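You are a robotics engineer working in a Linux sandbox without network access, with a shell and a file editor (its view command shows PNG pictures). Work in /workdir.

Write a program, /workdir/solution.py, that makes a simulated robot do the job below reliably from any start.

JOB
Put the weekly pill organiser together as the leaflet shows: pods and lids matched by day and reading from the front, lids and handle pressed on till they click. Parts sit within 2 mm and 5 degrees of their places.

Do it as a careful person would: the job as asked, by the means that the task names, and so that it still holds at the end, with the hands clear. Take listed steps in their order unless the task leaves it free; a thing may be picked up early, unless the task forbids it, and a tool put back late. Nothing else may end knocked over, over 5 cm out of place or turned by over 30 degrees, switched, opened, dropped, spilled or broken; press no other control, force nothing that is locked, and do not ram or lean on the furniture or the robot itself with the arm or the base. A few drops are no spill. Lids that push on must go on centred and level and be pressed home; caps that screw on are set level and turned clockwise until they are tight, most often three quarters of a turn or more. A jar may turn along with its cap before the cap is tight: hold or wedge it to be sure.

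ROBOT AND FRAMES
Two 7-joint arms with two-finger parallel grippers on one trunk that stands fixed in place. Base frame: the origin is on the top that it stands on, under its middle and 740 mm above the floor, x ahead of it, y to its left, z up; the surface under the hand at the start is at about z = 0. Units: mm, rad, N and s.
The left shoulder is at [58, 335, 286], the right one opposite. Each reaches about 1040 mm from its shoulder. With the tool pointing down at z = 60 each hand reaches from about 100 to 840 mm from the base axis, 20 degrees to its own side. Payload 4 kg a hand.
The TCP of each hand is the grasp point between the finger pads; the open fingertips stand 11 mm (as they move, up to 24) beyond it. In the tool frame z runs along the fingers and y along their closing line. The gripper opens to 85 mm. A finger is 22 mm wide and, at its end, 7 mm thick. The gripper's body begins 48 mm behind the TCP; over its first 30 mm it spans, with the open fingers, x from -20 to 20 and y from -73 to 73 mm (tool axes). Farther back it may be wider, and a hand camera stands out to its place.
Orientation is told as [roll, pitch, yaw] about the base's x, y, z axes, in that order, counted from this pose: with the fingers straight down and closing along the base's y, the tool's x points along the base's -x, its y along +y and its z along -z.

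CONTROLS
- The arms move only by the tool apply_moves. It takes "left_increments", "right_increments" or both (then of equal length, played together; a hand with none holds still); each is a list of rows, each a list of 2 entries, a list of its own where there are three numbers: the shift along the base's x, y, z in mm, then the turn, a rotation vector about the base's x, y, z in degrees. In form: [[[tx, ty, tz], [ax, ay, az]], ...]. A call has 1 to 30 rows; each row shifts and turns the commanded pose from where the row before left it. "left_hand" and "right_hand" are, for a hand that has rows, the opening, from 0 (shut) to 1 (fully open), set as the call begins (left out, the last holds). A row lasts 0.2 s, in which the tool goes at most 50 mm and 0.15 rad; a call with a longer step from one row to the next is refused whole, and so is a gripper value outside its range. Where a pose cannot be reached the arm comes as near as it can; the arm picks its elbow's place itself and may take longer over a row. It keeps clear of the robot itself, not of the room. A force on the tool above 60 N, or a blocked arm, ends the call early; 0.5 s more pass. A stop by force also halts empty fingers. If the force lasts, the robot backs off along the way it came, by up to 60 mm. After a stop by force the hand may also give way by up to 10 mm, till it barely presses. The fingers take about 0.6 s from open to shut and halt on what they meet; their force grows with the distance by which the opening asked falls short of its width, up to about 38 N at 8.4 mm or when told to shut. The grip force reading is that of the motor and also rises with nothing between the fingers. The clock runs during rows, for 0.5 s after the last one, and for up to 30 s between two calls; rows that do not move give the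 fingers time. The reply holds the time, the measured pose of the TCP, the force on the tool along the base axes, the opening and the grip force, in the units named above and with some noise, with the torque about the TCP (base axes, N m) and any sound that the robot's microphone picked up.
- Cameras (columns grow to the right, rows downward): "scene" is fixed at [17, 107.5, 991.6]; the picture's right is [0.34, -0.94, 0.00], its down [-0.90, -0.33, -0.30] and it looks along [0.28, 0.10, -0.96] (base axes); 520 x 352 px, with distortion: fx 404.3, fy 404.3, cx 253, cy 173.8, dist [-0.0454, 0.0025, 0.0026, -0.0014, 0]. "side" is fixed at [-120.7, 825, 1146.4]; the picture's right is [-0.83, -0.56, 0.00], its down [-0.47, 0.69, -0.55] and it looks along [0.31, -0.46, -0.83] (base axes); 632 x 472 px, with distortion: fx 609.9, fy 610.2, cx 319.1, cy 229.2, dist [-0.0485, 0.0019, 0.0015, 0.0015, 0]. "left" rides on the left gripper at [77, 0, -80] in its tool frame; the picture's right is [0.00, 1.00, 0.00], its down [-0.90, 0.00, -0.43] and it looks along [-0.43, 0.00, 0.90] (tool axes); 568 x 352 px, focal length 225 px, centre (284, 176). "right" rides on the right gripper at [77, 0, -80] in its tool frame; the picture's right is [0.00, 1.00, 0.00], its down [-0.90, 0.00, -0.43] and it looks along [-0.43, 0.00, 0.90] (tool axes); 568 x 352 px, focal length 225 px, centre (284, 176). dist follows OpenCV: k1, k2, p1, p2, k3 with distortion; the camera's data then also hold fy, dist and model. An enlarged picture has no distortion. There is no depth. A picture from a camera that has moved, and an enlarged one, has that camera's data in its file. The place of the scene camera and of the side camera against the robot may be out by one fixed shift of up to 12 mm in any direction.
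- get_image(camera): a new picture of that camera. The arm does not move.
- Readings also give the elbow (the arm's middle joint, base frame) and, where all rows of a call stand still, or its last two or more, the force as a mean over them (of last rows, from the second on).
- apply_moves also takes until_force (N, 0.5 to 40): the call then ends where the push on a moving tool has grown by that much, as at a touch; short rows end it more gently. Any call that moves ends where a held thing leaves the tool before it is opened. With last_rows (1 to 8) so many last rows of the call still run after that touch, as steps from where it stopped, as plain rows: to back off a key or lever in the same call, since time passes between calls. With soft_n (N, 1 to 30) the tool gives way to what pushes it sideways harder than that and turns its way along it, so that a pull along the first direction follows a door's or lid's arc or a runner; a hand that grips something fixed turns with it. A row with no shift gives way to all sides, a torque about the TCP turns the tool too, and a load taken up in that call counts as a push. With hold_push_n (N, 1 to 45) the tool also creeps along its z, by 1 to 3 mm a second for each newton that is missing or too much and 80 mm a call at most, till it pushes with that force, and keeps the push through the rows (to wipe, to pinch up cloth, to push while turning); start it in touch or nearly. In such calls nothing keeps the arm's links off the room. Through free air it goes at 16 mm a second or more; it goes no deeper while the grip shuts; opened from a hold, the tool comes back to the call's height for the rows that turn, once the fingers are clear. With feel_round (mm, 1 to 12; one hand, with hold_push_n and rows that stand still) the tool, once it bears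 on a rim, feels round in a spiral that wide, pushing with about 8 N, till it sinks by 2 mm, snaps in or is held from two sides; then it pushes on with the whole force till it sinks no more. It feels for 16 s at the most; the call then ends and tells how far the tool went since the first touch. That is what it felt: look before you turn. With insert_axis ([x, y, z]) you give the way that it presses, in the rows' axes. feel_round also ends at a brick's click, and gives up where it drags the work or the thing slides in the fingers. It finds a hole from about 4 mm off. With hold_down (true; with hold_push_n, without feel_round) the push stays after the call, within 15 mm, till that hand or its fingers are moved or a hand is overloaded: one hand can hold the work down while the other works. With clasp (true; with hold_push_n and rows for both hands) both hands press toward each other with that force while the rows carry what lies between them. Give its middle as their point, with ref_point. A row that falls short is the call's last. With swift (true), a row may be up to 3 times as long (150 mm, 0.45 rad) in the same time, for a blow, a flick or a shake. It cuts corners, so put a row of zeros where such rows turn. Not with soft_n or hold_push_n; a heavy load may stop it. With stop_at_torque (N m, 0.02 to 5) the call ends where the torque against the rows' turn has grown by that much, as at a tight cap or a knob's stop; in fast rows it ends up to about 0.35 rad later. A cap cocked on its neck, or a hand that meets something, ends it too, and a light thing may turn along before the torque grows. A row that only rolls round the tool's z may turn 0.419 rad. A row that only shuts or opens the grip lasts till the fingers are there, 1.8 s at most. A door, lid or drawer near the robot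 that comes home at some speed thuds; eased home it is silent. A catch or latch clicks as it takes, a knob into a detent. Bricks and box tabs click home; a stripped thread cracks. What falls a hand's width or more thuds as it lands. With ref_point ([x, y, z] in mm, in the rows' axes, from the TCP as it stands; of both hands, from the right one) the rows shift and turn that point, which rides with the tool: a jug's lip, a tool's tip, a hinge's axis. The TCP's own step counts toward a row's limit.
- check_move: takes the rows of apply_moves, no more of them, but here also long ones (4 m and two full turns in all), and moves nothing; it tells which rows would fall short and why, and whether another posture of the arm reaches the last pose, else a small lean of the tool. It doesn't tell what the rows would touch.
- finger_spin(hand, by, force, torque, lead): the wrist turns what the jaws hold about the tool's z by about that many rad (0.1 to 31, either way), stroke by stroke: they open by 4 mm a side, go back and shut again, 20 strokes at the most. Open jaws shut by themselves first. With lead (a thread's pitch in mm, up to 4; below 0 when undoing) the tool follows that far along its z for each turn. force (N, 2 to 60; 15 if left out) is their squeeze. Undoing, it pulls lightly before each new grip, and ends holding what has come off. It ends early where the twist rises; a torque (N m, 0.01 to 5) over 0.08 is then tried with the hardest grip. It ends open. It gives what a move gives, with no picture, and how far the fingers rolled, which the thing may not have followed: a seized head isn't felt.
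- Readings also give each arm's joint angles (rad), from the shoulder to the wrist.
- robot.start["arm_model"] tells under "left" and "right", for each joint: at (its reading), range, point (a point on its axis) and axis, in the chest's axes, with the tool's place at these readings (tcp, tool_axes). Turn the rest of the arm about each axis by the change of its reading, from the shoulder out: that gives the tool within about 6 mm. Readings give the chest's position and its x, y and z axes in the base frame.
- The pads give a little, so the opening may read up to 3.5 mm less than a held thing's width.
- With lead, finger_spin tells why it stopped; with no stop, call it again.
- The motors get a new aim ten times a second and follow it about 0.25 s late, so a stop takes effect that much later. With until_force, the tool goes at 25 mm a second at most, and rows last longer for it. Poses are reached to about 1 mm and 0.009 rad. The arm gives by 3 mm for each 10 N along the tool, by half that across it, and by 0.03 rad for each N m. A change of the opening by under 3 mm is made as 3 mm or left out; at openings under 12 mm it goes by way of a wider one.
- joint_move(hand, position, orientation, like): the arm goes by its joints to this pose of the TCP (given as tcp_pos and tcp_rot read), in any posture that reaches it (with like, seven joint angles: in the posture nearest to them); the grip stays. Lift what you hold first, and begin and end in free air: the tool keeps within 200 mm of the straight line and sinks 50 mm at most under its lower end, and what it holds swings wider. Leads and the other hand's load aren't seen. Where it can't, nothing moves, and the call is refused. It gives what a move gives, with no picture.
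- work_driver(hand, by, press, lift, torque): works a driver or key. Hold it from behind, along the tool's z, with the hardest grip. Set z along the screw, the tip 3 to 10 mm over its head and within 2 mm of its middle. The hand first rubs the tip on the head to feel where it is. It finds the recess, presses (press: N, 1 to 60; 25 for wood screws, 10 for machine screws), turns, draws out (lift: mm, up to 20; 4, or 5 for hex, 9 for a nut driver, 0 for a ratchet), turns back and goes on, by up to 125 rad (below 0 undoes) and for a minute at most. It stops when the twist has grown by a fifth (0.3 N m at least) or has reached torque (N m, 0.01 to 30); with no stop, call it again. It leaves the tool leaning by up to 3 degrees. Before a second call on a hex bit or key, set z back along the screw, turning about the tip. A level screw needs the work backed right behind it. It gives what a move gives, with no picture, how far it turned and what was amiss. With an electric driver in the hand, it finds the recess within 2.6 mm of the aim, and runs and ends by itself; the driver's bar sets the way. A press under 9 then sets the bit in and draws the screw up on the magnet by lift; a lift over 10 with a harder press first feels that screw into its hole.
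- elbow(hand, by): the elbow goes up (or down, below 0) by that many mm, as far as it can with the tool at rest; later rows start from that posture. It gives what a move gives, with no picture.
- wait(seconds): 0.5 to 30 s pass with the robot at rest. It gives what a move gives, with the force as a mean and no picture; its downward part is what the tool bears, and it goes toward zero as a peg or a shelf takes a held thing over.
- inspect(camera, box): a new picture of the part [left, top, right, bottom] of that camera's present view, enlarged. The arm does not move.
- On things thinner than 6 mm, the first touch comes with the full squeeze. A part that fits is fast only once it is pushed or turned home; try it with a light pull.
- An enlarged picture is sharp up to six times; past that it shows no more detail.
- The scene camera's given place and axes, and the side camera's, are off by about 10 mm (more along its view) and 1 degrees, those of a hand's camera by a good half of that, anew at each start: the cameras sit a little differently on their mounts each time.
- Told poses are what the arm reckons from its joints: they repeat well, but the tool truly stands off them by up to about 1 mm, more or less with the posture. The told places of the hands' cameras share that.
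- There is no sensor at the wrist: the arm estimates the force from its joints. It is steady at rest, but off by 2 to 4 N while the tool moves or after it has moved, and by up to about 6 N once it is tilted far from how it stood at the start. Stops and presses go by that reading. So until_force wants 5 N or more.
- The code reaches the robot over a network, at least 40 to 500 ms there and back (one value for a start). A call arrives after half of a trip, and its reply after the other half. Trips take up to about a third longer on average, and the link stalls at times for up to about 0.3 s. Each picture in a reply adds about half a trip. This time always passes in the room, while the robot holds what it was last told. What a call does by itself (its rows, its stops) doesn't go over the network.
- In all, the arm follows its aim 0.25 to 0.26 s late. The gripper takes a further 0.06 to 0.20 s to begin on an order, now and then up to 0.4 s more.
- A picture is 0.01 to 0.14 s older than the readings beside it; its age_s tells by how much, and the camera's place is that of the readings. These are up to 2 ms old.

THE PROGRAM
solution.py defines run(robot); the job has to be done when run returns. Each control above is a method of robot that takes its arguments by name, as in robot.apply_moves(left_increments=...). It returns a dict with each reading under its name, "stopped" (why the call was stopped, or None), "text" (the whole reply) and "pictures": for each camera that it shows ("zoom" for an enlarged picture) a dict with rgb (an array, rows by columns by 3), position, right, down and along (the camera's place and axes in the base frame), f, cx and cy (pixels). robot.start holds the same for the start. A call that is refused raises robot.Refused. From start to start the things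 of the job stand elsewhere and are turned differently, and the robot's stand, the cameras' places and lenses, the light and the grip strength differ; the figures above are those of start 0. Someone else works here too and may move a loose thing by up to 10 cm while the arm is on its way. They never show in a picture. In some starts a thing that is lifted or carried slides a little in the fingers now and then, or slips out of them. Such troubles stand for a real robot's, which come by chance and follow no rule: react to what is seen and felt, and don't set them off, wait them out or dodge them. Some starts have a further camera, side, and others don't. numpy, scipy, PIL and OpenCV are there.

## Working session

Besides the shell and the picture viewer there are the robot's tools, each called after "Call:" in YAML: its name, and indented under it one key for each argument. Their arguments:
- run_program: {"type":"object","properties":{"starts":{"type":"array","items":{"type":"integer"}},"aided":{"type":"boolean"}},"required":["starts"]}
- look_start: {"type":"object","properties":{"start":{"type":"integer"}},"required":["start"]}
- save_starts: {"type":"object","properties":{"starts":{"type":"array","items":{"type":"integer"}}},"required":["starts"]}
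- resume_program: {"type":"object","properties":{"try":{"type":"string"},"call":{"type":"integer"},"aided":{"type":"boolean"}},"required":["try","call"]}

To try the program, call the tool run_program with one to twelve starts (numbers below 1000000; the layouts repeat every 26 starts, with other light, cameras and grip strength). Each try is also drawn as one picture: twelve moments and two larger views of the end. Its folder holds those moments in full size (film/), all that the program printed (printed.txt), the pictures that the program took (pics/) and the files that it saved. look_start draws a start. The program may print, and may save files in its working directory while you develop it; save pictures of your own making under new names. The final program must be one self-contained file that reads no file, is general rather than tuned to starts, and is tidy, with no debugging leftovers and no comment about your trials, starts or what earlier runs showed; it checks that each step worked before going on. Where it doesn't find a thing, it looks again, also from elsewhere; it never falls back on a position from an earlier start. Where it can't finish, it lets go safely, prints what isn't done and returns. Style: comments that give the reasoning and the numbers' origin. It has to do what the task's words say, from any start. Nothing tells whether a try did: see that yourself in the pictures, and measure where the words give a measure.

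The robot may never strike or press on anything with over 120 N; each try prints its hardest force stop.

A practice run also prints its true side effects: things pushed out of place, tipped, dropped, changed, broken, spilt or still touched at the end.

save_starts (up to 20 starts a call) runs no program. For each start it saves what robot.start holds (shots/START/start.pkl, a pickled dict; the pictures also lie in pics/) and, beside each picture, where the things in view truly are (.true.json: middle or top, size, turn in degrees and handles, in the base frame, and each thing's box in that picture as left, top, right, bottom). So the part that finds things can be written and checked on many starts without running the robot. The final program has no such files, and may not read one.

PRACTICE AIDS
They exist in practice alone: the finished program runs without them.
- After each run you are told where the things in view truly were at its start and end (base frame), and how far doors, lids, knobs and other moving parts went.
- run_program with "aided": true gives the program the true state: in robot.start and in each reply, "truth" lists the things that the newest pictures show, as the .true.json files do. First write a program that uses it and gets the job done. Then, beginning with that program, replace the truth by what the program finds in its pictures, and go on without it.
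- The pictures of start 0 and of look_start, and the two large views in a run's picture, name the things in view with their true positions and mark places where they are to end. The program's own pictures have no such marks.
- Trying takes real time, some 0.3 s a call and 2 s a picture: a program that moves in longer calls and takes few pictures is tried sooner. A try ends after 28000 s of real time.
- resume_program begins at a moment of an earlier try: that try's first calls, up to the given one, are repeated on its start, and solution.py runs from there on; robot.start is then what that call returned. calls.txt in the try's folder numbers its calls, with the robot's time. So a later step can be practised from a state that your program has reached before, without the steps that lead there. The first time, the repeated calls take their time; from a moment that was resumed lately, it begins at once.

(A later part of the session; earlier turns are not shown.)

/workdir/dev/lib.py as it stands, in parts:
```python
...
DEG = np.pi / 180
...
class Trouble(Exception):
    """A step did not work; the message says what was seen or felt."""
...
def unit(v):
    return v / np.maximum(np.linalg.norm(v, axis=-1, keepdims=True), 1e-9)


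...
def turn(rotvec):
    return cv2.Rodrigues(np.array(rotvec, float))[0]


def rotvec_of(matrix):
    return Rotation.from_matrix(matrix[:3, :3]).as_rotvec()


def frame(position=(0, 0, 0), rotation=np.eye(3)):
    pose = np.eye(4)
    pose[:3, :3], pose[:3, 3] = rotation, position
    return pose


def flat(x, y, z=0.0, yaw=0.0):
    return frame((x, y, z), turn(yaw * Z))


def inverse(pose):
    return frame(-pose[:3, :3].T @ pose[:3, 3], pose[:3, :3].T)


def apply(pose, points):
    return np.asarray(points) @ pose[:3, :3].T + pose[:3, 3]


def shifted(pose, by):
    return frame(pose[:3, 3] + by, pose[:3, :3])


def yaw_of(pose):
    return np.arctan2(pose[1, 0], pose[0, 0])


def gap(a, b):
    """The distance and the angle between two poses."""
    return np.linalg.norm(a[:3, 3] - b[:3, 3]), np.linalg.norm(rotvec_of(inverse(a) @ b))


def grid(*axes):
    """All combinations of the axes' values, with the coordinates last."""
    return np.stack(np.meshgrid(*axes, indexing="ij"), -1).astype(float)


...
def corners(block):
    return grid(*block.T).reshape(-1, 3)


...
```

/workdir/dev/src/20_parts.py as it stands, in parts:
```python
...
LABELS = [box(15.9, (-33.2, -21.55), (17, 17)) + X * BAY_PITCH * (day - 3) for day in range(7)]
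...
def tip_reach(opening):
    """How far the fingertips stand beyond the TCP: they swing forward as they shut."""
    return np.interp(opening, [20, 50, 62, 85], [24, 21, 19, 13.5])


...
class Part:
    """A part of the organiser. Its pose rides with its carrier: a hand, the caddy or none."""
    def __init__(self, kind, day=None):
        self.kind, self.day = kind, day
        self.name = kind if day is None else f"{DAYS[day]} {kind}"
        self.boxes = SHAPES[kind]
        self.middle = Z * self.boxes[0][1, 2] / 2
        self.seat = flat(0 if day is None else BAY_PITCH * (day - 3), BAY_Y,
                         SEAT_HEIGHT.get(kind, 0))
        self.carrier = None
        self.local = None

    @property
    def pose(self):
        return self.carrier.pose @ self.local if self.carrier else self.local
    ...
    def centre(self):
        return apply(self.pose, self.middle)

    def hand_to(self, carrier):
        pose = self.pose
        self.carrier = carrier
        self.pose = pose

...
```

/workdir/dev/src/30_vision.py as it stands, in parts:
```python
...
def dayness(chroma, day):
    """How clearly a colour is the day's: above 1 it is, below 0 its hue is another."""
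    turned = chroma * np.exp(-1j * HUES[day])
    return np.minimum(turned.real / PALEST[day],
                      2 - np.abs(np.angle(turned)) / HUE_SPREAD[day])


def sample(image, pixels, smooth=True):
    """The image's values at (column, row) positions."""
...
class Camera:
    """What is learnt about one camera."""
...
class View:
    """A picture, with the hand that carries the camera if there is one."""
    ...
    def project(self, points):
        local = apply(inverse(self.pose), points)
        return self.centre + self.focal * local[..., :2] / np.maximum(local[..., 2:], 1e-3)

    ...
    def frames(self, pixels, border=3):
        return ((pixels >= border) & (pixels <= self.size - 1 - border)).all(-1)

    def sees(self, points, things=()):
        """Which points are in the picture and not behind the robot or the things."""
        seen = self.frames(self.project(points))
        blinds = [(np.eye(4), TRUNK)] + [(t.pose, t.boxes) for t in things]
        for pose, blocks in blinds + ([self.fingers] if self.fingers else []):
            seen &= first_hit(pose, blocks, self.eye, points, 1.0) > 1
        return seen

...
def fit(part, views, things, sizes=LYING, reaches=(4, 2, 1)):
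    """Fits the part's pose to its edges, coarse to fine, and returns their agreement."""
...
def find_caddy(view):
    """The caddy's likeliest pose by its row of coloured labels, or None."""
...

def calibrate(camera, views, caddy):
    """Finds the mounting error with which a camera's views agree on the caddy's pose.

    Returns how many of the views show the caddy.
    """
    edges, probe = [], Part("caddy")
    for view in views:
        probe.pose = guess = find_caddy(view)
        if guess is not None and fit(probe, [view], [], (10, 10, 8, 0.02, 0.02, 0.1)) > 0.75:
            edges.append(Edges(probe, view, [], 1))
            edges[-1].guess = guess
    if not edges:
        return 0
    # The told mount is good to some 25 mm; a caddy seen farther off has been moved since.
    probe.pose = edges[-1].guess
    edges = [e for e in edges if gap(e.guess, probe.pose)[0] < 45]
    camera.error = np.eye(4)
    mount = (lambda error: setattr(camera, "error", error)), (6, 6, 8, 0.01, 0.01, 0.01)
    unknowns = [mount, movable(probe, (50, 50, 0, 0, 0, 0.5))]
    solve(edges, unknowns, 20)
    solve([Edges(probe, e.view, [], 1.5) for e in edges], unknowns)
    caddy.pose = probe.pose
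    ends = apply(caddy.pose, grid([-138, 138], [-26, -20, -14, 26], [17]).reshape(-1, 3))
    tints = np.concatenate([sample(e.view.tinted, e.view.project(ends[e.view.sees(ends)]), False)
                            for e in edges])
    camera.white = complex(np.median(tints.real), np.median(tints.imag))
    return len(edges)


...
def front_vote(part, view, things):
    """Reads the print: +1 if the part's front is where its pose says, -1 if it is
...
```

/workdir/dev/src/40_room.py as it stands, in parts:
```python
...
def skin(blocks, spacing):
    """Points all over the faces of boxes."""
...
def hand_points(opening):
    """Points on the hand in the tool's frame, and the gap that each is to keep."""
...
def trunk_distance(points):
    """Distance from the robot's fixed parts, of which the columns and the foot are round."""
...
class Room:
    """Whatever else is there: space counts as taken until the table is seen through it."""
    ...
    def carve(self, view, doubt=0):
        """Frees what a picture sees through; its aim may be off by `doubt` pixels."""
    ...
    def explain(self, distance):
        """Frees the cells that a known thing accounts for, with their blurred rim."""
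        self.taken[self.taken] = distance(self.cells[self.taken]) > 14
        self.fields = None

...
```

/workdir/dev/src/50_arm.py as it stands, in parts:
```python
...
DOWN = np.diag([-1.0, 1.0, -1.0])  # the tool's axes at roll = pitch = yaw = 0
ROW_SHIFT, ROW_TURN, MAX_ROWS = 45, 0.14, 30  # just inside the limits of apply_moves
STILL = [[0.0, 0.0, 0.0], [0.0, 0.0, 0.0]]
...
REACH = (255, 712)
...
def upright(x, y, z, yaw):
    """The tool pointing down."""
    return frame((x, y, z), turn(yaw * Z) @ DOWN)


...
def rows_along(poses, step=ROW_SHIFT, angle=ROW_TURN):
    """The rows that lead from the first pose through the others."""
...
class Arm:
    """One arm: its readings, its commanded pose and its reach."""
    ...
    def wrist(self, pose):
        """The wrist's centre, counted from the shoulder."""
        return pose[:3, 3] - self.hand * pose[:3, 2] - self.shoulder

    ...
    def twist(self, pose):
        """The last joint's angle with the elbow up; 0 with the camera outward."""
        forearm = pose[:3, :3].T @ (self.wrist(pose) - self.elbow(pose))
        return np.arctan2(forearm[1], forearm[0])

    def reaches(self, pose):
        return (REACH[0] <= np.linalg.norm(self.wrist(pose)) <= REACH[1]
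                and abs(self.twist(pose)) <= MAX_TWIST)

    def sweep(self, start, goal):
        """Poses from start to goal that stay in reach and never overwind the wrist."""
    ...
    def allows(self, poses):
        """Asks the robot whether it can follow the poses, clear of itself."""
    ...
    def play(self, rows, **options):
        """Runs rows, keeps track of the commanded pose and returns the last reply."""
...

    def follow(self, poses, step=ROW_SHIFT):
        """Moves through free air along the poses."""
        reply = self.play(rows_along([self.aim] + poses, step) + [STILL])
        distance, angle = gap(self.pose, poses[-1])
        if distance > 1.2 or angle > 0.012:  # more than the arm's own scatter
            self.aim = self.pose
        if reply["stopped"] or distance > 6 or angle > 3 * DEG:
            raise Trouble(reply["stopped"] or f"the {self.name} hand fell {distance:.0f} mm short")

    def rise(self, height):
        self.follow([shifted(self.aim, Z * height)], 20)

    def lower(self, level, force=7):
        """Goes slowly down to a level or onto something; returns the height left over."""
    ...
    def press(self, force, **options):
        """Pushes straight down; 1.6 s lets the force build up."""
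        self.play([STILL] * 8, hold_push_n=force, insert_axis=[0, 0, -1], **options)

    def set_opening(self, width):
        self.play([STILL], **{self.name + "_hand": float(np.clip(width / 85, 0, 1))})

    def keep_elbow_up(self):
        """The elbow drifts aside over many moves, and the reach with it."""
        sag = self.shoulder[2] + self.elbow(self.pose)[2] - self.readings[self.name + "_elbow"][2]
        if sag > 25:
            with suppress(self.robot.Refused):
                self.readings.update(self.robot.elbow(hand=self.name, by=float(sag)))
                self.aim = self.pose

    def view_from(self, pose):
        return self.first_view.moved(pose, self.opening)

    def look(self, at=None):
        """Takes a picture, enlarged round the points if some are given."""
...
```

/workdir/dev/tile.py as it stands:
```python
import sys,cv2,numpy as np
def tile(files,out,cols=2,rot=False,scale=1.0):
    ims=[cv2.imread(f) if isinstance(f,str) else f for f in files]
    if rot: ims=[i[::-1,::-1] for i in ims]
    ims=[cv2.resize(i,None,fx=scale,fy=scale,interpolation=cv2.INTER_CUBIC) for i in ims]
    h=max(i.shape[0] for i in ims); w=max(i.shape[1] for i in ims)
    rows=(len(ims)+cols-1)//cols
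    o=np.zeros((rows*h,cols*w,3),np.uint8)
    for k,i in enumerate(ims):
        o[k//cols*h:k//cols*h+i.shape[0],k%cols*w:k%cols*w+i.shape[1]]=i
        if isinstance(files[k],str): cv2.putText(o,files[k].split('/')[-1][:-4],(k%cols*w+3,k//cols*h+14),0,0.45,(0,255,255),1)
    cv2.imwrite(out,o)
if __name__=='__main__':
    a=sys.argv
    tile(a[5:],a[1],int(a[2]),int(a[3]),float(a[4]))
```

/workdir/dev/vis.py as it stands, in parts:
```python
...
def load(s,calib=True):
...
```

```bash
cd /workdir; python3 - <<'EOF'
p='/workdir/dev/src/50_arm.py'; s=open(p).read()
s=s.replace('''    def follow(self, poses, step=ROW_SHIFT):
        """Moves through free air along the poses."""
        reply = self.play(rows_along([self.aim] + poses, step) + [STILL])
        distance, angle = gap(self.pose, poses[-1])
''','''    def follow(self, *legs, step=ROW_SHIFT):
        """Moves through free air along lists of poses; a rest after each keeps the corner."""
        rows, end = [], self.aim
        for leg in legs:
            moves, end = rows_along([end] + leg, step), leg[-1]
            rows += moves + [STILL] * bool(moves)
        reply = self.play(rows or [STILL])
        distance, angle = gap(self.pose, end)
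''').replace("Z * height)], 20)","Z * height)], step=20)")
open(p,'w').write(s)
EOF
cat > dev/src/60_bench.py <<'EOF'
# ------------------------------------------------------------ getting about

HIGH = 330  # the height at which a hand clears everything on the table
TRAVEL_GAP = 8  # kept on top of the hand's own margins while it moves sideways


class Bench:
    """What is known about the table, and moves that keep clear of it."""

    def __init__(self, robot):
        self.robot = robot
        readings = dict(robot.start)
        self.arms = [Arm(robot, readings, name) for name in ("left", "right")]
        self.active = None  # the arm for which the other has made way
        self.caddy = Part("caddy")
        self.parts = [Part(kind, day) for kind in ("pod", "lid") for day in range(7)]
        self.parts.append(Part("handle"))
        self.room = Room()

    def things(self, but=None):
        """The parts whose place is known."""
        return [p for p in [self.caddy] + self.parts if p.local is not None and p is not but]

    def free_around(self, points, but=None):
        """Each point's distance from the nearest obstacle."""
        gaps = np.minimum(self.room.distance(points), trunk_distance(points) - 5)
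        low = points[:, 2] < 120
        for thing in self.things(but):
            extra = 3 if thing.kind == "handle" else 0  # the lightest touch tips it over
            gaps[low] = np.minimum(gaps[low], thing.distance(points[low]) - extra)
        return gaps

    def clearance(self, poses, opening, load=None, but=None):
        """The least gap that the hand and its load have to spare at these poses."""
        points, margins = hand_points(round(opening))
        if load:
            carried = apply(load.local, skin(load.boxes, 9))
            points, margins = np.r_[points, carried], np.r_[margins, np.zeros(len(carried))]
        cloud = np.concatenate([apply(pose, points) for pose in poses])
        return (self.free_around(cloud, load or but) - np.tile(margins, len(poses))).min()

    def route(self, arm, goal):
        """The legs up, across and down to the goal, or None.

        The lowest way is taken, so that a part that slips doesn't fall far.
        """
        def spare(poses):
            return self.clearance(poses, arm.opening, arm.load)

        def climb(pose, height, slant):
            way = pose[:3, 2] / pose[2, 2] if slant else Z
            rise = height - pose[2, 3]
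            top = Z * rise + (way - Z) * min(rise, 110)
            return [shifted(pose, s * top) for s in np.linspace(0, 1, int(rise / 20) + 2)]

        ends = arm.aim, goal
        floors = [min(0, spare([end])) - 1 for end in ends]
        need = min(TRAVEL_GAP, spare(climb(arm.aim, 2 * HIGH, False)[-1:]) - 1)
        leaning = min(-end[2, 2] for end in ends) < np.cos(5 * DEG)
        height = max(end[2, 3] for end in ends)
        ceiling = max(height, HIGH) + 70
        while height <= ceiling:
            step = 15 if height < 150 else 30
            for slant in (False, True)[:1 + leaning]:
                up, down = (climb(end, height, slant) for end in ends)
                if not arm.reaches(down[-1]) or spare(up) < floors[0] or spare(down) < floors[1]:
                    continue
                across = arm.sweep(up[-1], down[-1])
                halves = [shifted(a, (b - a)[:3, 3] / 2) for a, b in zip(up[-1:] + across, across)]
                if spare(across + halves + up[-1:]) >= need:
                    if arm.allows(up[-1:] + across + [goal]):
                        return up[-1:], across, [goal]
                    step = 70
            height += step
        return None

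    def go_to_first(self, arm, poses):
        """Goes to the first of the poses that can be reached; tells whether there was one."""
        clear = (pose for pose in poses if arm.reaches(pose)
                 and self.clearance([pose], arm.opening, arm.load) >= TRAVEL_GAP)
        for pose in itertools.islice(clear, 30):
            legs = self.route(arm, pose)
            if legs:
                arm.follow(*legs)
                arm.keep_elbow_up()
                return True
        return False

    def travel(self, arm, goal):
        legs = self.route(arm, goal)
        if not legs:
            raise Trouble(f"the {arm.name} hand has no clear way")
        arm.follow(*legs)

    def station(self, arm, x, y):
        """Takes a hand high above the table, as near to a spot as it can get."""
        spots = grid(np.arange(-100, 600, 50), np.arange(-800, 801, 50), [HIGH]).reshape(-1, 3)
        spots = spots[np.argsort(np.hypot(spots[:, 0] - x, spots[:, 1] - y))]
        inward = arm.shoulder - spots
        return self.go_to_first(arm, (upright(*spot, np.arctan2(way[1], way[0]))
                                      for spot, way in zip(spots, inward) if np.hypot(*way[:2]) > 230))

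    def park(self, arm):
        self.station(arm, 100, arm.side * 700)

    def engage(self, arm):
        """Moves the other arm out of the way."""
        if self.active is not arm:
            self.arms.sort(key=lambda other: other is not arm)
            self.park(self.arms[1])
            self.active = arm

    def face(self, arm, points, height, wanted=lambda view: True, but=None):
        """Takes the camera to a place that shows the points; tells whether there is one."""
        self.engage(arm)
        middle, here, options = points.mean(0), arm.aim, []
        for yaw, dx, dy, z in itertools.product(
                np.arange(12) * 30 * DEG, (50, -10, -80, -170), (0, 70, -70, 140, -140, 230, -230),
                (height, min(height + 90, HIGH))):
            pose = upright(*middle[:2], z, yaw) @ frame((-dx, -dy, 0))
            distance, angle = gap(here, pose)
            cost = (np.hypot(dx - 30, dy) + 1.5 * z + 0.3 * distance + 40 * angle
                    + 15 * abs(arm.twist(pose)))
            options.append((cost, pose))
        views = (arm.view_from(pose) for _, pose in sorted(options, key=lambda option: option[0])
                 if arm.reaches(pose))
        return self.go_to_first(arm, (
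            view.fingers[0] for view in views
            if wanted(view) and view.frames(view.project(points), 15).all()
            and view.sees(points, self.things(but)).all()))


EOF
cat > dev/src/65_plan.py <<'EOF'
# ------------------------------------------------------------- choosing grips

Grip = namedtuple("Grip", "tool width lean fits_seat")  # tool: its pose in the part's frame
Plan = namedtuple("Plan", "arm grip spot")  # spot: a pose on the table, or None for the seat

FINGER_ROOM = 10  # the fingers open this much wider than the part
APPROACH = 40  # the last picture is taken this far above a grip or a seat
# How far the pads reach down a part: those on a pod must end above the caddy, those on
# a lid above the pod, and the handle's bar goes well inside them.
BITE = {"pod": 12, "lid": 6.7, "handle": 16}


def grips_of(part):
    """The ways to take a part between two opposite faces, with the hand leaning or not."""
    low, high = part.boxes[0]
    pad = grid(np.linspace(-11, 11, 23), [0], np.linspace(-36, 0, 37)).reshape(-1, 3)
    grips = []
    for quarter, lean in itertools.product(range(4), (0, 12, -12, 24, -24, 35, -35, 45, -45)):
        width = (high - low)[1 - quarter % 2]
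        if width > 60:
            continue
        rotation = turn(quarter * np.pi / 2 * Z) @ turn(lean * DEG * Y) @ DOWN
        face = (pad + Z * tip_reach(width)) @ rotation.T
        face[:, 2] += (height := high[2] - BITE[part.kind] - face[:, 2].min())
        bearing = face[(face[:, 2] > low[2]) & (face[:, 2] < high[2])].mean(0)
        # Between their neighbours, pods and lids can only be held by their ends.
        grips.append(Grip(frame((*-bearing[:2], height), rotation), width, abs(lean),
                          quarter % 2 == 0))
    return grips


class Planner:
    """Chooses the arm and grip for a part, and a stop on the table if no one grip will do."""

    STOP_COST = 30  # in degrees of lean, like the other costs

    def __init__(self, bench, part):
        self.bench, self.part = bench, part
        self.seat = bench.caddy.pose @ part.seat
        self.verdicts = {}

    def cost(self, arm, grip, place):
        """How awkward a grip is with the part at a place; inf if it is ruled out."""
        poses = [shifted(place @ grip.tool, Z * rise) for rise in (0, 15, APPROACH)]
        if not (arm.reaches(poses[0]) and arm.reaches(poses[-1])):
            return np.inf
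        spare = self.bench.clearance(poses, grip.width + FINGER_ROOM, but=self.part)
        if spare < -1:
            return np.inf
        span = np.linalg.norm(arm.wrist(poses[0]))
        return (3 * max(0, 4 - spare) + 40 * max(0, -spare) + 0.3 * max(0, REACH[0] + 15 - span)
                + 1.2 * arm.twist(poses[0]) ** 2)

    def confirmed(self, arm, grip, place):
        """Whether the robot itself finds the grip possible, with the other arm aside."""
        goal = place @ grip.tool
        key = arm.name, goal.tobytes()
        if key not in self.verdicts:
            self.bench.engage(arm)
            legs = self.bench.route(arm, shifted(goal, Z * APPROACH), [goal])
            self.verdicts[key] = bool(legs)
        return self.verdicts[key]

    def spots(self):
        """Some free spots on the table, roomy and near the part's way."""
        points = grid(np.arange(60, 600, 15), np.arange(-660, 661, 15), [12]).reshape(-1, 3)
        room = self.bench.free_around(points, self.part)
        detour = sum(np.linalg.norm(points - p[:3, 3], axis=1) for p in (self.part.pose, self.seat))
        spans = [np.linalg.norm((points - arm.shoulder)[:, :2], axis=1) for arm in self.bench.arms]
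        shared = (np.min(spans, 0) > REACH[0]) & (np.max(spans, 0) < REACH[1] - 20)
        score = np.where(room > 42, 8 * np.minimum(room, 70) - detour + 400 * shared, -np.inf)
        for _ in range(8):
            if score.max() > -np.inf:
                spot = points[score.argmax()]
                score[np.linalg.norm(points - spot, axis=1) < 50] = -np.inf
                yield spot

    def stopover(self, takes, arm, grip):
        """A plan that leaves the part where this arm can take it with this grip."""
        for spot in self.spots():
            options = []
            for yaw in np.arange(12) * 30 * DEG:
                place = flat(*spot[:2], 0, yaw)
                onward = self.cost(arm, grip, place)
                if onward < 12:
                    options += [(cost + onward + self.cost(first, hold, place), Plan(first, hold, place))
                                for cost, first, hold in takes]
            for cost, plan in sorted(options, key=lambda option: option[0])[:2]:
                if cost < np.inf and self.confirmed(*plan) and self.confirmed(arm, grip, plan.spot):
                    return plan
        return None

    def choose(self):
        pairs = list(itertools.product(self.bench.arms, grips_of(self.part)))
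        takes, options = [], []
        for arm, grip in pairs:
            take = self.cost(arm, grip, self.part.pose) + 3 * (arm is not self.bench.active)
            takes.append((take + 0.5 * grip.lean, arm, grip))
            if grip.fits_seat:
                put = self.cost(arm, grip, self.seat) + grip.lean
                options += [(put + take, arm, grip, False),
                            (put + self.STOP_COST, arm, grip, True)]
        takes.sort(key=lambda take: take[0])
        for cost, arm, grip, with_stop in sorted(options, key=lambda option: option[0]):
            if cost == np.inf or not self.confirmed(arm, grip, self.seat):
                continue
            if with_stop:
                possible = (take for take in takes if take[0] < np.inf
                            and self.confirmed(*take[1:], self.part.pose))
                plan = self.stopover(list(itertools.islice(possible, 2)), arm, grip)
            else:
                plan = self.confirmed(arm, grip, self.part.pose) and Plan(arm, grip, None)
            if plan:
                return plan
        raise Trouble("no grip is free")


EOF
cat > dev/src/70_job.py <<'EOF'
# -------------------------------------------------------------------- the job

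# Where each hand looks from (y to its own side): first, and when something is missing.
SURVEY = ((250, 550), (450, 420), (480, 60), (250, 100))
FURTHER = ((400, -100), (100, 80), (520, 250), (420, 650), (50, 620))
SURE = 0.6  # the agreement from which a fit counts; wrong places reach about 0.5
# Expected corrections of a pose (x, y, z, roll, pitch, yaw), for close pictures.
STANDING = (5, 5, 0.7, 0, 0, 0.1)  # the arm's own height is good to about 1 mm
HELD = (4, 1, 4, 0, 0.15, 0.01)  # between flat pads a part can only slide and pitch
SEATED = (3, 3, 5, 0.05, 0.05, 0.05)
PRESS = {"pod": 10, "lid": 28, "handle": 38}  # push fits take up to 24 N


class Job(Bench):
    """Finds the parts and puts them together."""

    def tour(self, spots):
        """Yields pictures from high above these spots, by either hand."""
        for arm in list(self.arms):
            self.engage(arm)
            for x, y in spots:
                if self.station(arm, x, arm.side * y):
                    yield arm.look()

    def survey(self):
        """Maps the table, calibrates the hand cameras and finds the parts."""
        overhead = Camera()
        views = [arm.first_view for arm in self.arms]
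        # Uncalibrated, the scene camera may be 30 mm off on the table, a hand's 15 mm.
        self.room.carve(View(self.robot.start["pictures"]["scene"], overhead), 12)
        for view in views:
            self.room.carve(view, 8)
        self.room.explain(trunk_distance)
        for spots in (SURVEY, FURTHER):
            for view in self.tour(spots):
                views.append(view)
                self.room.carve(view, 8)
            for arm in self.arms:
                calibrate(arm.camera, views, self.caddy)
            if self.caddy.local is not None:
                break
        else:
            raise Trouble("the caddy is nowhere to be seen")
        for arm in list(self.arms):
            views += self.circle_caddy(arm)
            self.room.carve(View(self.robot.get_image(camera="scene")["pictures"]["scene"],
                                 overhead), 12)
            if calibrate(arm.camera, views, self.caddy) < 2:
                raise Trouble(f"the {arm.name} camera can't be calibrated on the caddy")
        for view in views:
            self.room.carve(view)
        self.room.explain(self.caddy.distance)
        for part in self.parts[-1:] + self.parts[:-1]:  # tall things first: they hide low ones
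            self.find(part, views[2:])

    def circle_caddy(self, arm):
        """Pictures of the caddy with the hand turned in different directions.

        The camera's mounting error turns with the hand and the caddy doesn't.
        """
        views = []

        def new(view):
            return all(gap(view.told, other.told)[1] > 80 * DEG for other in views)

        labels = apply(self.caddy.pose, [label.mean(0) for label in LABELS[2:5]])
        for height in (190, 140, 190, 140):
            if self.face(arm, labels, height, new, self.caddy):
                views.append(arm.look())
        return views

    def find(self, part, views):
        """Searches whole pictures for a part; tells whether it is there."""
        others = self.things(part)
        if part.kind == "caddy":
            places = find_caddy_in(views, others)
        else:
            places = (find_handle if part.kind == "handle" else find_coloured)(part, views, others)
        places = [place for place in places if place[0] > SURE]
        if places:
            # Of things that look alike, the one nearest to the work is the part.
            near = self.caddy.pose if part.local is None else part.pose
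            part.pose = max(places, key=lambda place: place[0] - gap(place[1], near)[0] / 1200)[1]
            self.room.explain(part.distance)
        return bool(places)

    def track(self, part, views, sizes=STANDING):
        """Refines a part's pose if the pictures show it about there."""
        before = part.pose
        if part.carrier is None:
            part.pose = grounded(part)
        if fit(part, views, self.things(), sizes) > SURE and labels_match(part, views, self.things()):
            return True
        part.pose = before
        return False

    def seek(self, part):
        """Looks for a part round its last place, then all over the table."""
        def pictures():
            eyes = []
            for height in (200, 260, HIGH) * (part.local is not None):
                arm = self.face_anew(part.centre[None] + 40 * Z, height, eyes, part)
                if arm:
                    yield arm.look()
            yield from self.tour(SURVEY + FURTHER)

        if not any(self.find(part, [view]) for view in pictures()):
            raise Trouble(f"the {part.name} is nowhere to be seen")

    def face_anew(self, points, height, eyes, part, wanted=lambda view: True):
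        """Takes either camera to a place that is not among the eyes so far; returns its arm."""
        def fresh(view):
            return wanted(view) and all(np.linalg.norm(view.eye - eye) > 90 for eye in eyes)

        for arm in list(self.arms):
            if self.face(arm, points, height, fresh, part):
                eyes.append(arm.view_from(arm.pose).eye)
                return arm
        return None

    def read(self, part):
        """Looks closely at a pod or lid and turns its pose so that the front is right."""
        def shows_print(view):
            toward = unit(apply(inverse(part.pose), view.eye))
            return abs(toward[1]) > 0.4 if part.kind == "pod" else toward[2] > 0.75

        eyes = []
        for _ in range(6):
            points = apply(part.pose, grid([-14, 0, 14], [-26, 26], [14]).reshape(-1, 3))
            arm = self.face_anew(points, 170, eyes, part, shows_print)
            view = arm and arm.look(surroundings(part, 12))
            if not view or not self.track(part, [view]):
                self.seek(part)
                eyes.clear()
            elif vote := front_vote(part, view, self.things()):
                part.pose = part.pose @ flat(0, 0, 0, np.pi * (vote < 0))
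                part.was_read = True
                return
        raise Trouble("its print can't be read")

    def take(self, arm, part, grip):
        """Picks a part up, with a last look just before the fingers go down."""
        self.engage(arm)
        planned = part.pose
        arm.set_opening(grip.width + FINGER_ROOM)
        self.travel(arm, shifted(planned @ grip.tool, Z * APPROACH))
        view = arm.look()
        if not self.track(part, [view]) or gap(part.pose, planned)[0] > 8:
            self.lose(part)
            raise Trouble("it is no longer where it was")
        goal = part.pose @ grip.tool
        arm.follow([shifted(goal, Z * (BITE[part.kind] + 8))], step=12)
        if arm.lower(goal[2, 3]) > 2:
            self.lose(part)
            raise Trouble("the fingers met something on their way down")
        arm.set_opening(0)
        if abs(arm.opening - grip.width) > 4:
            self.lose(part)
            raise Trouble(f"the fingers shut to {arm.opening:.0f} mm")
        part.hand_to(arm)
        arm.load = part
        # The pads have centred and squared it.
        part.local = frame(part.local[:3, 3] * (1, 0, 1), grip.tool[:3, :3].T)
        arm.rise(APPROACH)

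    def lose(self, part):
        part.in_doubt, part.was_read = True, False

    def measure_load(self, arm, views):
        if not self.track(arm.load, views, HELD):
            raise Trouble("it doesn't sit in the fingers as it was taken")

    def release(self, arm, carrier):
        part, arm.load = arm.load, None
        part.hand_to(carrier)
        arm.set_opening(arm.opening + FINGER_ROOM)
        arm.rise(APPROACH)

    def set_down(self, arm, spot):
        part = arm.load
        self.travel(arm, shifted(spot @ inverse(part.local), Z * APPROACH))
        self.measure_load(arm, [arm.look(surroundings(part, 8))])
        goal = spot @ inverse(part.local)
        arm.follow([shifted(goal, Z * 10)], step=12)
        arm.lower(goal[2, 3] - 1.5)
        self.release(arm, None)

    def line_up(self, arm):
        """Holds the load over its place, measures both and returns the tool's pose at the seat."""
        part = arm.load
        pod = self.parts[part.day] if part.kind == "lid" else None

        def goal():
            seat = self.caddy.pose @ part.seat
            if pod:  # it has a little play in its bay
                seat = flat(*pod.centre[:2], seat[2, 3], yaw_of(pod.pose))
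            return seat @ inverse(part.local)

        for _ in range(4):
            expected = goal()
            aside = -20 * unit(expected[:3, 0] * (1, 1, 0)) * bool(pod)  # to uncover the pod
            self.travel(arm, shifted(expected, Z * APPROACH + aside))
            views = [arm.look()]
            if part.day is not None:
                views.append(arm.look(np.concatenate([surroundings(p, 6) for p in (part, pod) if p])))
            self.measure_load(arm, views[-1:])
            if not self.track(self.caddy, views[:1]):
                self.seek(self.caddy)
            elif pod and not self.track(pod, views[-1:], (1, 1, 0, 0, 0, 0.02)):
                raise Trouble("its pod can't be made out")
            elif gap(expected, goal())[0] < 5 and gap(expected, goal())[1] < 4 * DEG:
                return goal()
        raise Trouble("it can't be lined up with its place")

    def insert(self, arm):
        """Lowers the load into its place and presses it home."""
        part = arm.load
        for _ in range(3):
            goal = self.line_up(arm)
            snaps = arm.snaps

            def above():
                return arm.pose[2, 3] - goal[2, 3]

            arm.follow([shifted(goal, Z * APPROACH)], [shifted(goal, Z * (10 if part.kind == "lid" else 20))], step=12)
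            arm.lower(goal[2, 3] - 3)
            print("   touch", part.name, round(above(), 2), (inverse(goal) @ arm.pose)[:2, 3].round(2))
            if above() > 2.8:  # it stands on the rim
                arm.press(PRESS["pod"], feel_round=3)
                print("   felt", round(above(), 2), (inverse(goal) @ arm.pose)[:2, 3].round(2))
            if part.kind != "pod" and above() < 2.8:
                arm.press(PRESS[part.kind])
                print("   pressed", round(above(), 2), arm.snaps - snaps, arm.readings[arm.name + "_force"])
            if above() < 1.5 and (part.kind == "pod" or arm.snaps > snaps):
                self.release(arm, self.caddy)
                return
            arm.rise(APPROACH)
        raise Trouble("it doesn't go in")

    def is_seated(self, part, views):
        self.track(self.caddy, views[:1])
        if not self.track(part, views[-1:], SEATED):
            return False
        distance, angle = gap(part.local, part.seat)
        print("   seated", part.name, (part.local - part.seat)[:3, 3].round(2), (rotvec_of(part.local) / DEG).round(1))
        return distance < 2 and angle < 5 * DEG

    def install(self, part):
        for _ in range(8):
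            try:
                if part.in_doubt or part.local is None:
                    self.seek(part)
                    part.in_doubt = False
                if part.day is not None and not part.was_read:
                    self.read(part)
                arm, grip, spot = Planner(self, part).choose()
                print(part.name, arm.name, grip.width, grip.lean, spot is not None and spot[:2, 3], arm.readings["t"])
                self.take(arm, part, grip)
                if spot is not None:
                    self.set_down(arm, spot)
                    continue
                self.insert(arm)
                self.is_seated(part, [arm.look()])
                return
            except Trouble as trouble:
                print(f"{part.name}: {trouble}")
                self.recover(part)
        raise Trouble(f"the {part.name} could not be put in")

    def recover(self, part):
        arm = self.active
        if arm.load and arm.opening > 12:
            raise Trouble("still holding")
        if arm.load:
            part.hand_to(None)
            part.pose, arm.load = grounded(part), None
            self.lose(part)
        if arm.pose[2, 3] < 100:
            arm.set_opening(arm.opening + FINGER_ROOM)
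            arm.rise(APPROACH)


def run(robot):
    job = Job(robot)
    try:
        job.survey()
        for part in job.parts:
            job.install(part)
    except Trouble as trouble:
        print("Not finished:", trouble)
    job.park(job.active)
EOF
python3 - <<'EOF'
p='/workdir/dev/src/60_bench.py'; s=open(p).read()
s=s.replace('''    def route(self, arm, goal):
        """The legs up, across and down to the goal, or None.
''','''    def route(self, arm, goal, then=()):
        """The legs up, across and down to a goal from which the arm can go on, or None.
''').replace("arm.allows(up[-1:] + across + [goal])","arm.allows([up[-1], *across, goal, *then])")
open(p,'w').write(s)
p='/workdir/dev/src/20_parts.py'; s=open(p).read()
s=s.replace('''        self.local = None
''','''        self.local = None
        self.in_doubt = False
        self.was_read = False
''')
s+='''def surroundings(part, margin):
    """The corners of a box that holds the part with a margin."""
    return apply(part.pose, corners(np.array([np.min(part.boxes, (0, 1)) - margin,
                                              np.max(part.boxes, (0, 1)) + margin])))


def grounded(part):
    """The part's pose, lowered or raised to rest on the table."""
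    return shifted(part.pose, -Z * surroundings(part, 0)[:, 2].min())


'''
open(p,'w').write(s)
p='/workdir/dev/src/30_vision.py'; s=open(p).read()
s=s.replace('''        probe.pose = guess = find_caddy(view)
''','''        probe.pose = guess = find_caddy(view) if view.camera is camera else None
''')
s=s.replace('''def calibrate(''','''def labels_match(part, views, things):
    """Guards against a fit of the caddy that is off by a whole bay."""
    if part.kind != "caddy":
        return True
    points = apply(part.pose, [label.mean(0) + X * dx for label in LABELS for dx in (-14, 14)])
    hits = []
    for view in views:
        colours = sample(view.chroma, view.project(points), False)
        seen = view.sees(points, [t for t in things if t is not part])
        hits += [dayness(2 * colours[i], i // 2) > 0.6 for i in np.flatnonzero(seen)]
    return 2 * sum(hits) > len(hits)


def find_caddy_in(views, things):
    probe, places = Part("caddy"), []
    for view in views:
        probe.pose = find_caddy(view)
        if probe.pose is not None:
            places.append((fit(probe, [view], things), probe.pose))
    return places


def calibrate(''')
open(p,'w').write(s)
EOF
cat > dev/debug.py <<'EOF'


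# ---- practice only
import pickle as _pk, traceback as _tb, time as _time
_run = run
_LOG = []
class _Rec:
    def __init__(s, r): s.r = r; s.start = r.start; s.Refused = r.Refused; s.n = 0
    def __getattr__(s, k):
        f = getattr(s.r, k)
        def g(**a):
            s.n += 1
            try: o = f(**a)
            except s.Refused as e:
                print('REFUSED', s.n, k, e); _LOG.append((k, a, None)); raise
            q = dict(o); q['pictures'] = {c: {x: y for x, y in p.items() if x != 'rgb'} for c, p in (o.get('pictures') or {}).items()}
            _LOG.append((k, a, q))
            for l in o['text'].split('\n'):
                if (l.startswith('heard') and 'snap' not in l) or (k == 'apply_moves' and ('out of reach' in l or (l.startswith('stopped') and 'as was asked' not in l))): print('  !', s.n, l[:200])
            return o
        return g
_EV = []
_track = Job.track
def _tr(self, part, views, sizes=STANDING, *a, **k):
    b = part.pose
    snap = [(t.kind, t.day, t.pose) for t in self.things()]
    ok = _track(self, part, views, sizes, *a, **k)
    d = inverse(b @ frame(part.middle)) @ part.pose @ frame(part.middle)
    _EV.append(dict(n=self.robot.n, kind=part.kind, day=part.day, sizes=sizes, ok=ok, before=b, after=part.pose, things=snap,
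                    views=[(v.n, v.camera.error, v.camera.white, v.fingers) for v in views]))
    if sizes is HELD or not ok: print('   track', self.robot.n, part.name, 'held' * (sizes is HELD), ok, d[:3, 3].round(2), (rotvec_of(d) / DEG).round(2))
    return ok
Job.track = _tr
_look = Arm.look
def _lk(self, *a, **k):
    v = _look(self, *a, **k); v.n = self.robot.n; return v
Arm.look = _lk
_sv = Job.survey
_X = {}
def _s(self):
    _sv(self)
    _X.update(taken=np.packbits(self.room.taken), poses=[(t.kind, t.day, t.pose) for t in self.things()], cams={a.name: (a.camera.error, a.camera.white, a.camera.table) for a in self.arms})
    print('survey', self.robot.n, self.arms[0].readings['t'], 'missing', [p.name for p in self.parts if p.local is None])
Job.survey = _s
def run(robot):
    r = _Rec(robot); t = _time.process_time()
    try: _run(r)
    except Exception: print(_tb.format_exc())
    import collections
    print('END', dict(collections.Counter(k for k, _, _ in _LOG)), 'cpu', round(_time.process_time() - t))
    _pk.dump(dict(log=_LOG, ev=_EV, **_X), open('log.pkl', 'wb'))
    print('\n' * 2500)
EOF
cat > dev/build.sh <<'EOF'
#!/bin/bash
# lib: only dev/lib.py; final: clean solution; default: with debug hooks
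cd /workdir; cat dev/src/*.py > dev/lib.py; python3 -c "import ast;ast.parse(open('dev/lib.py').read())" || exit 1
case "$1" in lib) ;; final) cp dev/lib.py solution.py;; *) cat dev/lib.py dev/debug.py > solution.py;; esac
EOF
dev/build.sh; python3 -m pyflakes solution.py; python3 -c "import solution"; python3 --version
```

```text
Python 3.13.15
python3.13: No module named pyflakes
```

Call:
run_program:
  starts: [16,5,21]

```text
start 16: the program ran to its end; ended at 905 s after 464 calls; force stops 0; side effects: none; picture: runs/008_start16/film.png
truly, at the start (base frame, mm): pill caddy middle [250.0, 24.0, 9.0], turned -90.0 degrees; red day pod middle [200.0, 292.0, 14.0], turned 146.0 degrees; orange day pod middle [405.0, 340.0, 14.0], turned -64.0 degrees; yellow day pod middle [140.0, 104.0, 14.0], turned -94.0 degrees; green day pod middle [308.0, 300.0, 14.0], turned -121.0 degrees; blue day pod middle [483.0, 263.0, 14.0], turned -115.0 degrees; purple day pod middle [389.0, 129.0, 14.0], turned -124.0 degrees; pink day pod middle [392.0, 262.0, 14.0], turned -85.0 degrees; red pod lid middle [331.0, -281.0, 7.0], turned -98.0 degrees; orange pod lid middle [420.0, -187.0, 7.0], turned -91.0 degrees; yellow pod lid middle [187.0, -173.0, 7.0], turned -89.0 degrees; green pod lid middle [303.0, -198.0, 7.0], turned -104.0 degrees; blue pod lid middle [514.0, -273.0, 7.0], turned 76.0 degrees; purple pod lid middle [430.0, -290.0, 7.0], turned -82.0 degrees; pink pod lid middle [127.0, -222.0, 7.0], turned -92.0 degrees; caddy handle middle [399.0, -34.0, 32.0], turned -127.0 degrees
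truly, at the end (base frame, mm): pill caddy middle [250.0, 24.0, 9.0], turned -90.0 degrees; red day pod middle [256.0, 132.0, 19.0], turned -90.0 degrees; orange day pod middle [256.0, 96.0, 19.0], turned -90.0 degrees; yellow day pod middle [255.0, 60.0, 19.0], turned -90.0 degrees; green day pod middle [256.0, 24.0, 19.0], turned -90.0 degrees; blue day pod middle [256.0, -12.0, 19.0], turned -89.0 degrees; purple day pod middle [389.0, 129.0, 14.0], turned -124.0 degrees; pink day pod middle [392.0, 262.0, 14.0], turned -85.0 degrees; red pod lid middle [331.0, -281.0, 7.0], turned -98.0 degrees; orange pod lid middle [420.0, -187.0, 7.0], turned -91.0 degrees; yellow pod lid middle [187.0, -173.0, 7.0], turned -89.0 degrees; green pod lid middle [303.0, -198.0, 7.0], turned -104.0 degrees; blue pod lid middle [514.0, -273.0, 7.0], turned 76.0 degrees; purple pod lid middle [430.0, -290.0, 7.0], turned -82.0 degrees; pink pod lid middle [127.0, -222.0, 7.0], turned -92.0 degrees; caddy handle middle [399.0, -34.0, 32.0], turned -127.0 degrees

start 5: the program ran to its end; ended at 274 s after 325 calls; force stops 0; side effects: none; picture: runs/008_start5/film.png
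truly, at the start (base frame, mm): pill caddy middle [232.0, 1.0, 9.0], turned -97.0 degrees; red day pod middle [122.0, 214.0, 14.0], turned -51.0 degrees; orange day pod middle [502.0, 284.0, 14.0], turned 66.0 degrees; yellow day pod middle [241.0, 203.0, 14.0], turned -88.0 degrees; green day pod middle [296.0, 310.0, 14.0], turned -132.0 degrees; blue day pod middle [407.0, 304.0, 14.0], turned -81.0 degrees; purple day pod middle [310.0, 200.0, 14.0], turned -170.0 degrees; pink day pod middle [413.0, 220.0, 14.0], turned -113.0 degrees; red pod lid middle [320.0, -264.0, 7.0], turned -99.0 degrees; orange pod lid middle [412.0, -213.0, 7.0], turned -92.0 degrees; yellow pod lid middle [124.0, -137.0, 7.0], turned -101.0 degrees; green pod lid middle [247.0, -196.0, 7.0], turned -96.0 degrees; blue pod lid middle [544.0, -258.0, 7.0], turned -20.0 degrees; purple pod lid middle [460.0, -283.0, 7.0], turned -119.0 degrees; pink pod lid middle [201.0, -314.0, 7.0], turned -73.0 degrees; caddy handle middle [406.0, -29.0, 32.0], turned -103.0 degrees
truly, at the end (base frame, mm): pill caddy middle [232.0, 1.0, 9.0], turned -97.0 degrees; red day pod middle [122.0, 214.0, 14.0], turned -51.0 degrees; orange day pod middle [502.0, 284.0, 14.0], turned 66.0 degrees; yellow day pod middle [241.0, 203.0, 14.0], turned -88.0 degrees; green day pod middle [296.0, 310.0, 14.0], turned -132.0 degrees; blue day pod middle [407.0, 304.0, 14.0], turned -81.0 degrees; purple day pod middle [310.0, 200.0, 14.0], turned -170.0 degrees; pink day pod middle [413.0, 220.0, 14.0], turned -113.0 degrees; red pod lid middle [320.0, -264.0, 7.0], turned -99.0 degrees; orange pod lid middle [412.0, -213.0, 7.0], turned -92.0 degrees; yellow pod lid middle [124.0, -137.0, 7.0], turned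 -101.0 degrees; green pod lid middle [247.0, -196.0, 7.0], turned -96.0 degrees; blue pod lid middle [544.0, -258.0, 7.0], turned -20.0 degrees; purple pod lid middle [460.0, -283.0, 7.0], turned -119.0 degrees; pink pod lid middle [201.0, -314.0, 7.0], turned -73.0 degrees; caddy handle middle [406.0, -29.0, 32.0], turned -103.0 degrees

start 21: the program ran to its end; ended at 496 s after 617 calls; force stops 0; side effects: none; picture: runs/008_start21/film.png
truly, at the start (base frame, mm): pill caddy middle [305.0, 111.0, 9.0], turned 79.0 degrees; red day pod middle [168.0, 322.0, 14.0], turned -98.0 degrees; orange day pod middle [483.0, 381.0, 14.0], turned 93.0 degrees; yellow day pod middle [193.0, 255.0, 14.0], turned -72.0 degrees; green day pod middle [337.0, 398.0, 14.0], turned -106.0 degrees; blue day pod middle [486.0, 287.0, 14.0], turned -3.0 degrees; purple day pod middle [316.0, 316.0, 14.0], turned -68.0 degrees; pink day pod middle [425.0, 296.0, 14.0], turned -97.0 degrees; red pod lid middle [323.0, -212.0, 7.0], turned -161.0 degrees; orange pod lid middle [423.0, -103.0, 7.0], turned -18.0 degrees; yellow pod lid middle [193.0, -40.0, 7.0], turned -125.0 degrees; green pod lid middle [315.0, -106.0, 7.0], turned -105.0 degrees; blue pod lid middle [429.0, -229.0, 7.0], turned -94.0 degrees; purple pod lid middle [400.0, -166.0, 7.0], turned -90.0 degrees; pink pod lid middle [169.0, -155.0, 7.0], turned -119.0 degrees; caddy handle middle [460.0, 98.0, 32.0], turned -98.0 degrees
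truly, at the end (base frame, mm): pill caddy middle [305.0, 111.0, 9.0], turned 79.0 degrees; red day pod middle [279.0, 6.0, 19.0], turned 79.0 degrees; orange day pod middle [483.0, 381.0, 14.0], turned 93.0 degrees; yellow day pod middle [193.0, 255.0, 14.0], turned -72.0 degrees; green day pod middle [337.0, 398.0, 14.0], turned -106.0 degrees; blue day pod middle [486.0, 287.0, 14.0], turned -3.0 degrees; purple day pod middle [316.0, 316.0, 14.0], turned -68.0 degrees; pink day pod middle [425.0, 296.0, 14.0], turned -97.0 degrees; red pod lid middle [323.0, -212.0, 7.0], turned -161.0 degrees; orange pod lid middle [423.0, -103.0, 7.0], turned -18.0 degrees; yellow pod lid middle [193.0, -40.0, 7.0], turned -125.0 degrees; green pod lid middle [315.0, -106.0, 7.0], turned -105.0 degrees; blue pod lid middle [429.0, -229.0, 7.0], turned -94.0 degrees; purple pod lid middle [400.0, -166.0, 7.0], turned -90.0 degrees; pink pod lid middle [169.0, -155.0, 7.0], turned -119.0 degrees; caddy handle middle [460.0, 98.0, 32.0], turned -98.0 degrees
```

```bash
cd /workdir
for s in 16 5 21; do echo == $s; grep -v '^$' runs/008_start$s/printed.txt | cut -c1-170 | head -48; done
```

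```text
== 16
survey 55 98.0 missing ['handle']
MON pod right 50.0 12 False 124.6
   track 77 MON pod held True [ 0.47 -0.16  0.41] [0.   1.12 0.01]
   touch MON pod 0.53 [0.33 0.24]
   seated MON pod [ 0.52  0.14 -0.69] [-0.4  0.2 -0.2]
TUE pod left 50.0 0 False 166.0
   track 104 TUE pod held True [ 0.02  0.01 -0.6 ] [-0.   -0.88 -0.53]
   touch TUE pod 0.42 [-0.14 -0.19]
   seated TUE pod [-1.39  0.    0.61] [-0.1  1.9  0.2]
WED pod left 32.0 24 [360.  45.] 209.1
   track 143 WED pod held True [-0.22  0.54 -0.3 ] [-0.    0.27 -0.34]
WED pod left 50.0 0 False 231.8
   track 161 WED pod held True [-0.45  0.13 -0.54] [-0.   -0.79  0.29]
   touch WED pod 0.86 [0.38 0.13]
   seated WED pod [-1.12 -0.34  0.6 ] [-0.5  2.   0.4]
THU pod left 50.0 0 False 266.5
   track 191 THU pod held True [-0.14  0.54 -0.26] [-0.01 -1.48 -0.85]
   touch THU pod 0.29 [-0.3  -0.86]
   seated THU pod [-1.17  0.76 -0.63] [ 1.4  0.7 -0.3]
FRI pod left 50.0 12 False 296.8
   track 215 FRI pod held True [-0.63  0.54 -0.35] [-0.   -0.8  -0.62]
   touch FRI pod 0.57 [-0.06 -0.13]
   seated FRI pod [-0.92  0.24  0.21] [0.8 1.  0.5]
SAT pod: its print can't be read
SAT pod: its print can't be read
SAT pod: its print can't be read
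SAT pod: its print can't be read
SAT pod: its print can't be read
SAT pod: its print can't be read
SAT pod: its print can't be read
SAT pod: its print can't be read
Not finished: the SAT pod could not be put in
END {'check_move': 161, 'apply_moves': 208, 'get_image': 80, 'elbow': 4, 'inspect': 11} cpu 98
== 5
survey 63 111.0 missing []
MON pod: no grip is free
MON pod: no grip is free
MON pod: no grip is free
MON pod: no grip is free
MON pod: no grip is free
MON pod: no grip is free
MON pod: no grip is free
MON pod: no grip is free
Not finished: the MON pod could not be put in
END {'check_move': 164, 'apply_moves': 137, 'get_image': 17, 'elbow': 6, 'inspect': 1} cpu 49
== 21
survey 58 100.4 missing []
MON pod left 32.0 35 [195. 105.] 132.1
   track 89 MON pod held True [-0.3   0.74  0.31] [ 0.   -0.25  0.06]
MON pod left 50.0 0 False 156.7
   track 108 MON pod held True [ 0.18  0.47 -0.06] [ 0.   -1.07 -0.01]
   touch MON pod -0.01 [0.06 0.75]
   seated MON pod [-1.11 -0.25 -0.99] [0.1 0.5 0.2]
TUE pod: no grip is free
TUE pod: no grip is free
TUE pod: no grip is free
TUE pod: no grip is free
TUE pod: no grip is free
TUE pod: no grip is free
TUE pod: no grip is free
TUE pod: no grip is free
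Not finished: the TUE pod could not be put in
END {'check_move': 390, 'apply_moves': 199, 'get_image': 21, 'elbow': 3, 'inspect': 4} cpu 123
```

```bash
cd /workdir; cat > dev/rep.py <<'EOF'
import pickle,sys,glob,time
sys.path.insert(0,'/workdir/dev')
from vis import *
import lib
class Stop(Exception): pass
class Run:
    def __init__(s,name):
        s.dir=sorted(glob.glob(f'/workdir/runs/*{name}'))[-1]; s.s=int(s.dir.split('start')[-1])
        s.d=pickle.load(open(s.dir+'/log.pkl','rb')); s.log=s.d['log']; s.ev=s.d['ev']
        s.start=s.d.get('start') or pickle.load(open(f'/workdir/shots/{s.s}/start.pkl','rb'))
        for c,p in s.start['pictures'].items():
            if 'rgb' not in p: p['rgb']=cv2.imread(f'{s.dir}/pics/000_{c}.png')[:,:,::-1].copy()
    def pic(s,n):
        k,a,o=s.log[n-1]; p=dict(list(o['pictures'].values())[0])
        p['rgb']=cv2.imread(glob.glob(f'{s.dir}/pics/{n:03d}_*.png')[0])[:,:,::-1].copy(); return p
    def reading(s,n):
        for k,a,o in s.log[:n][::-1]:
            if o and 'left_tcp_pos' in o: return o
        return s.start
    def job(s,n=None):
        r=Fake(s); j=Job(r)
        for a in j.arms: a.camera.error,a.camera.white,a.camera.table=s.d['cams'][a.name]
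        j.room.taken=np.unpackbits(s.d['taken'])[:j.room.taken.size].reshape(j.room.taken.shape).astype(bool)
        poses=s.d['poses']
        if n:
            e=[e for e in s.ev if e['n']<=n]
            if e: poses=e[-1]['things']
            j.arms[0].readings.update(s.reading(n))
            for a in j.arms: a.aim=a.pose
        for k,d,T in poses:
            for p in [j.caddy]+j.parts:
                if (p.kind,p.day)==(k,d): p.pose=T
        return j
    def view(s,n):
        k,a,o=s.log[n-1]; c=Camera(); name=a['camera']
        if name=='scene': return View(s.pic(n),c)
        c.error,c.white,c.table=s.d['cams'][name]; arm=Arm(Fake(s),dict(s.reading(n)),name); v=View(s.pic(n),c,arm); v.n=n; return v
    def event(s,e):
        P=[]
        for k,d,T in e['things']:
            p=Part(k,d); p.pose=T; P.append(p)
            if (k,d)==(e['kind'],e['day']): me=p
        return me,P,[s.view(v[0]) for v in e['views']]
    def pics(s,a=0,b=10**9): return [i+1 for i,(k,_,o) in enumerate(s.log) if k in('get_image','inspect') and o and a<=i+1<=b]
class Fake:
    Refused=Stop
    def __init__(s,run): s.start=run.start
    def check_move(s,**k): return {'text':''}
def roommap(j,k=5):
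    j.room.distance(np.zeros((1,3))); solid=j.room.fields[0]<0
    h=np.where(solid.any(2),solid.shape[2]-solid[:,:,::-1].argmax(2),0)
    im=cv2.applyColorMap((h*9).astype(np.uint8),cv2.COLORMAP_JET); im[h==0]=255; im[j.room.fields[1]<0]//=3
    im=cv2.resize(im,None,fx=k,fy=k,interpolation=cv2.INTER_NEAREST)
    for p in j.things():
        q=(surroundings(p,0)[:,:2]-j.room.cells[0,0,0,:2])/10*k+k/2
        cv2.polylines(im,[cv2.convexHull(q[:,::-1].astype(np.int32))],True,(0,140,0),1)
    return im[::-1,::-1][8*k:-10*k]
EOF
cat > dev/t7.py <<'EOF'
from rep import *
tile([roommap(Run(n).job(),4) for n in sys.argv[1:]],'/workdir/dev/a.png',2)
EOF
python3 dev/t7.py 008_start16 008_start5 008_start21
```

```text
(no output)
```

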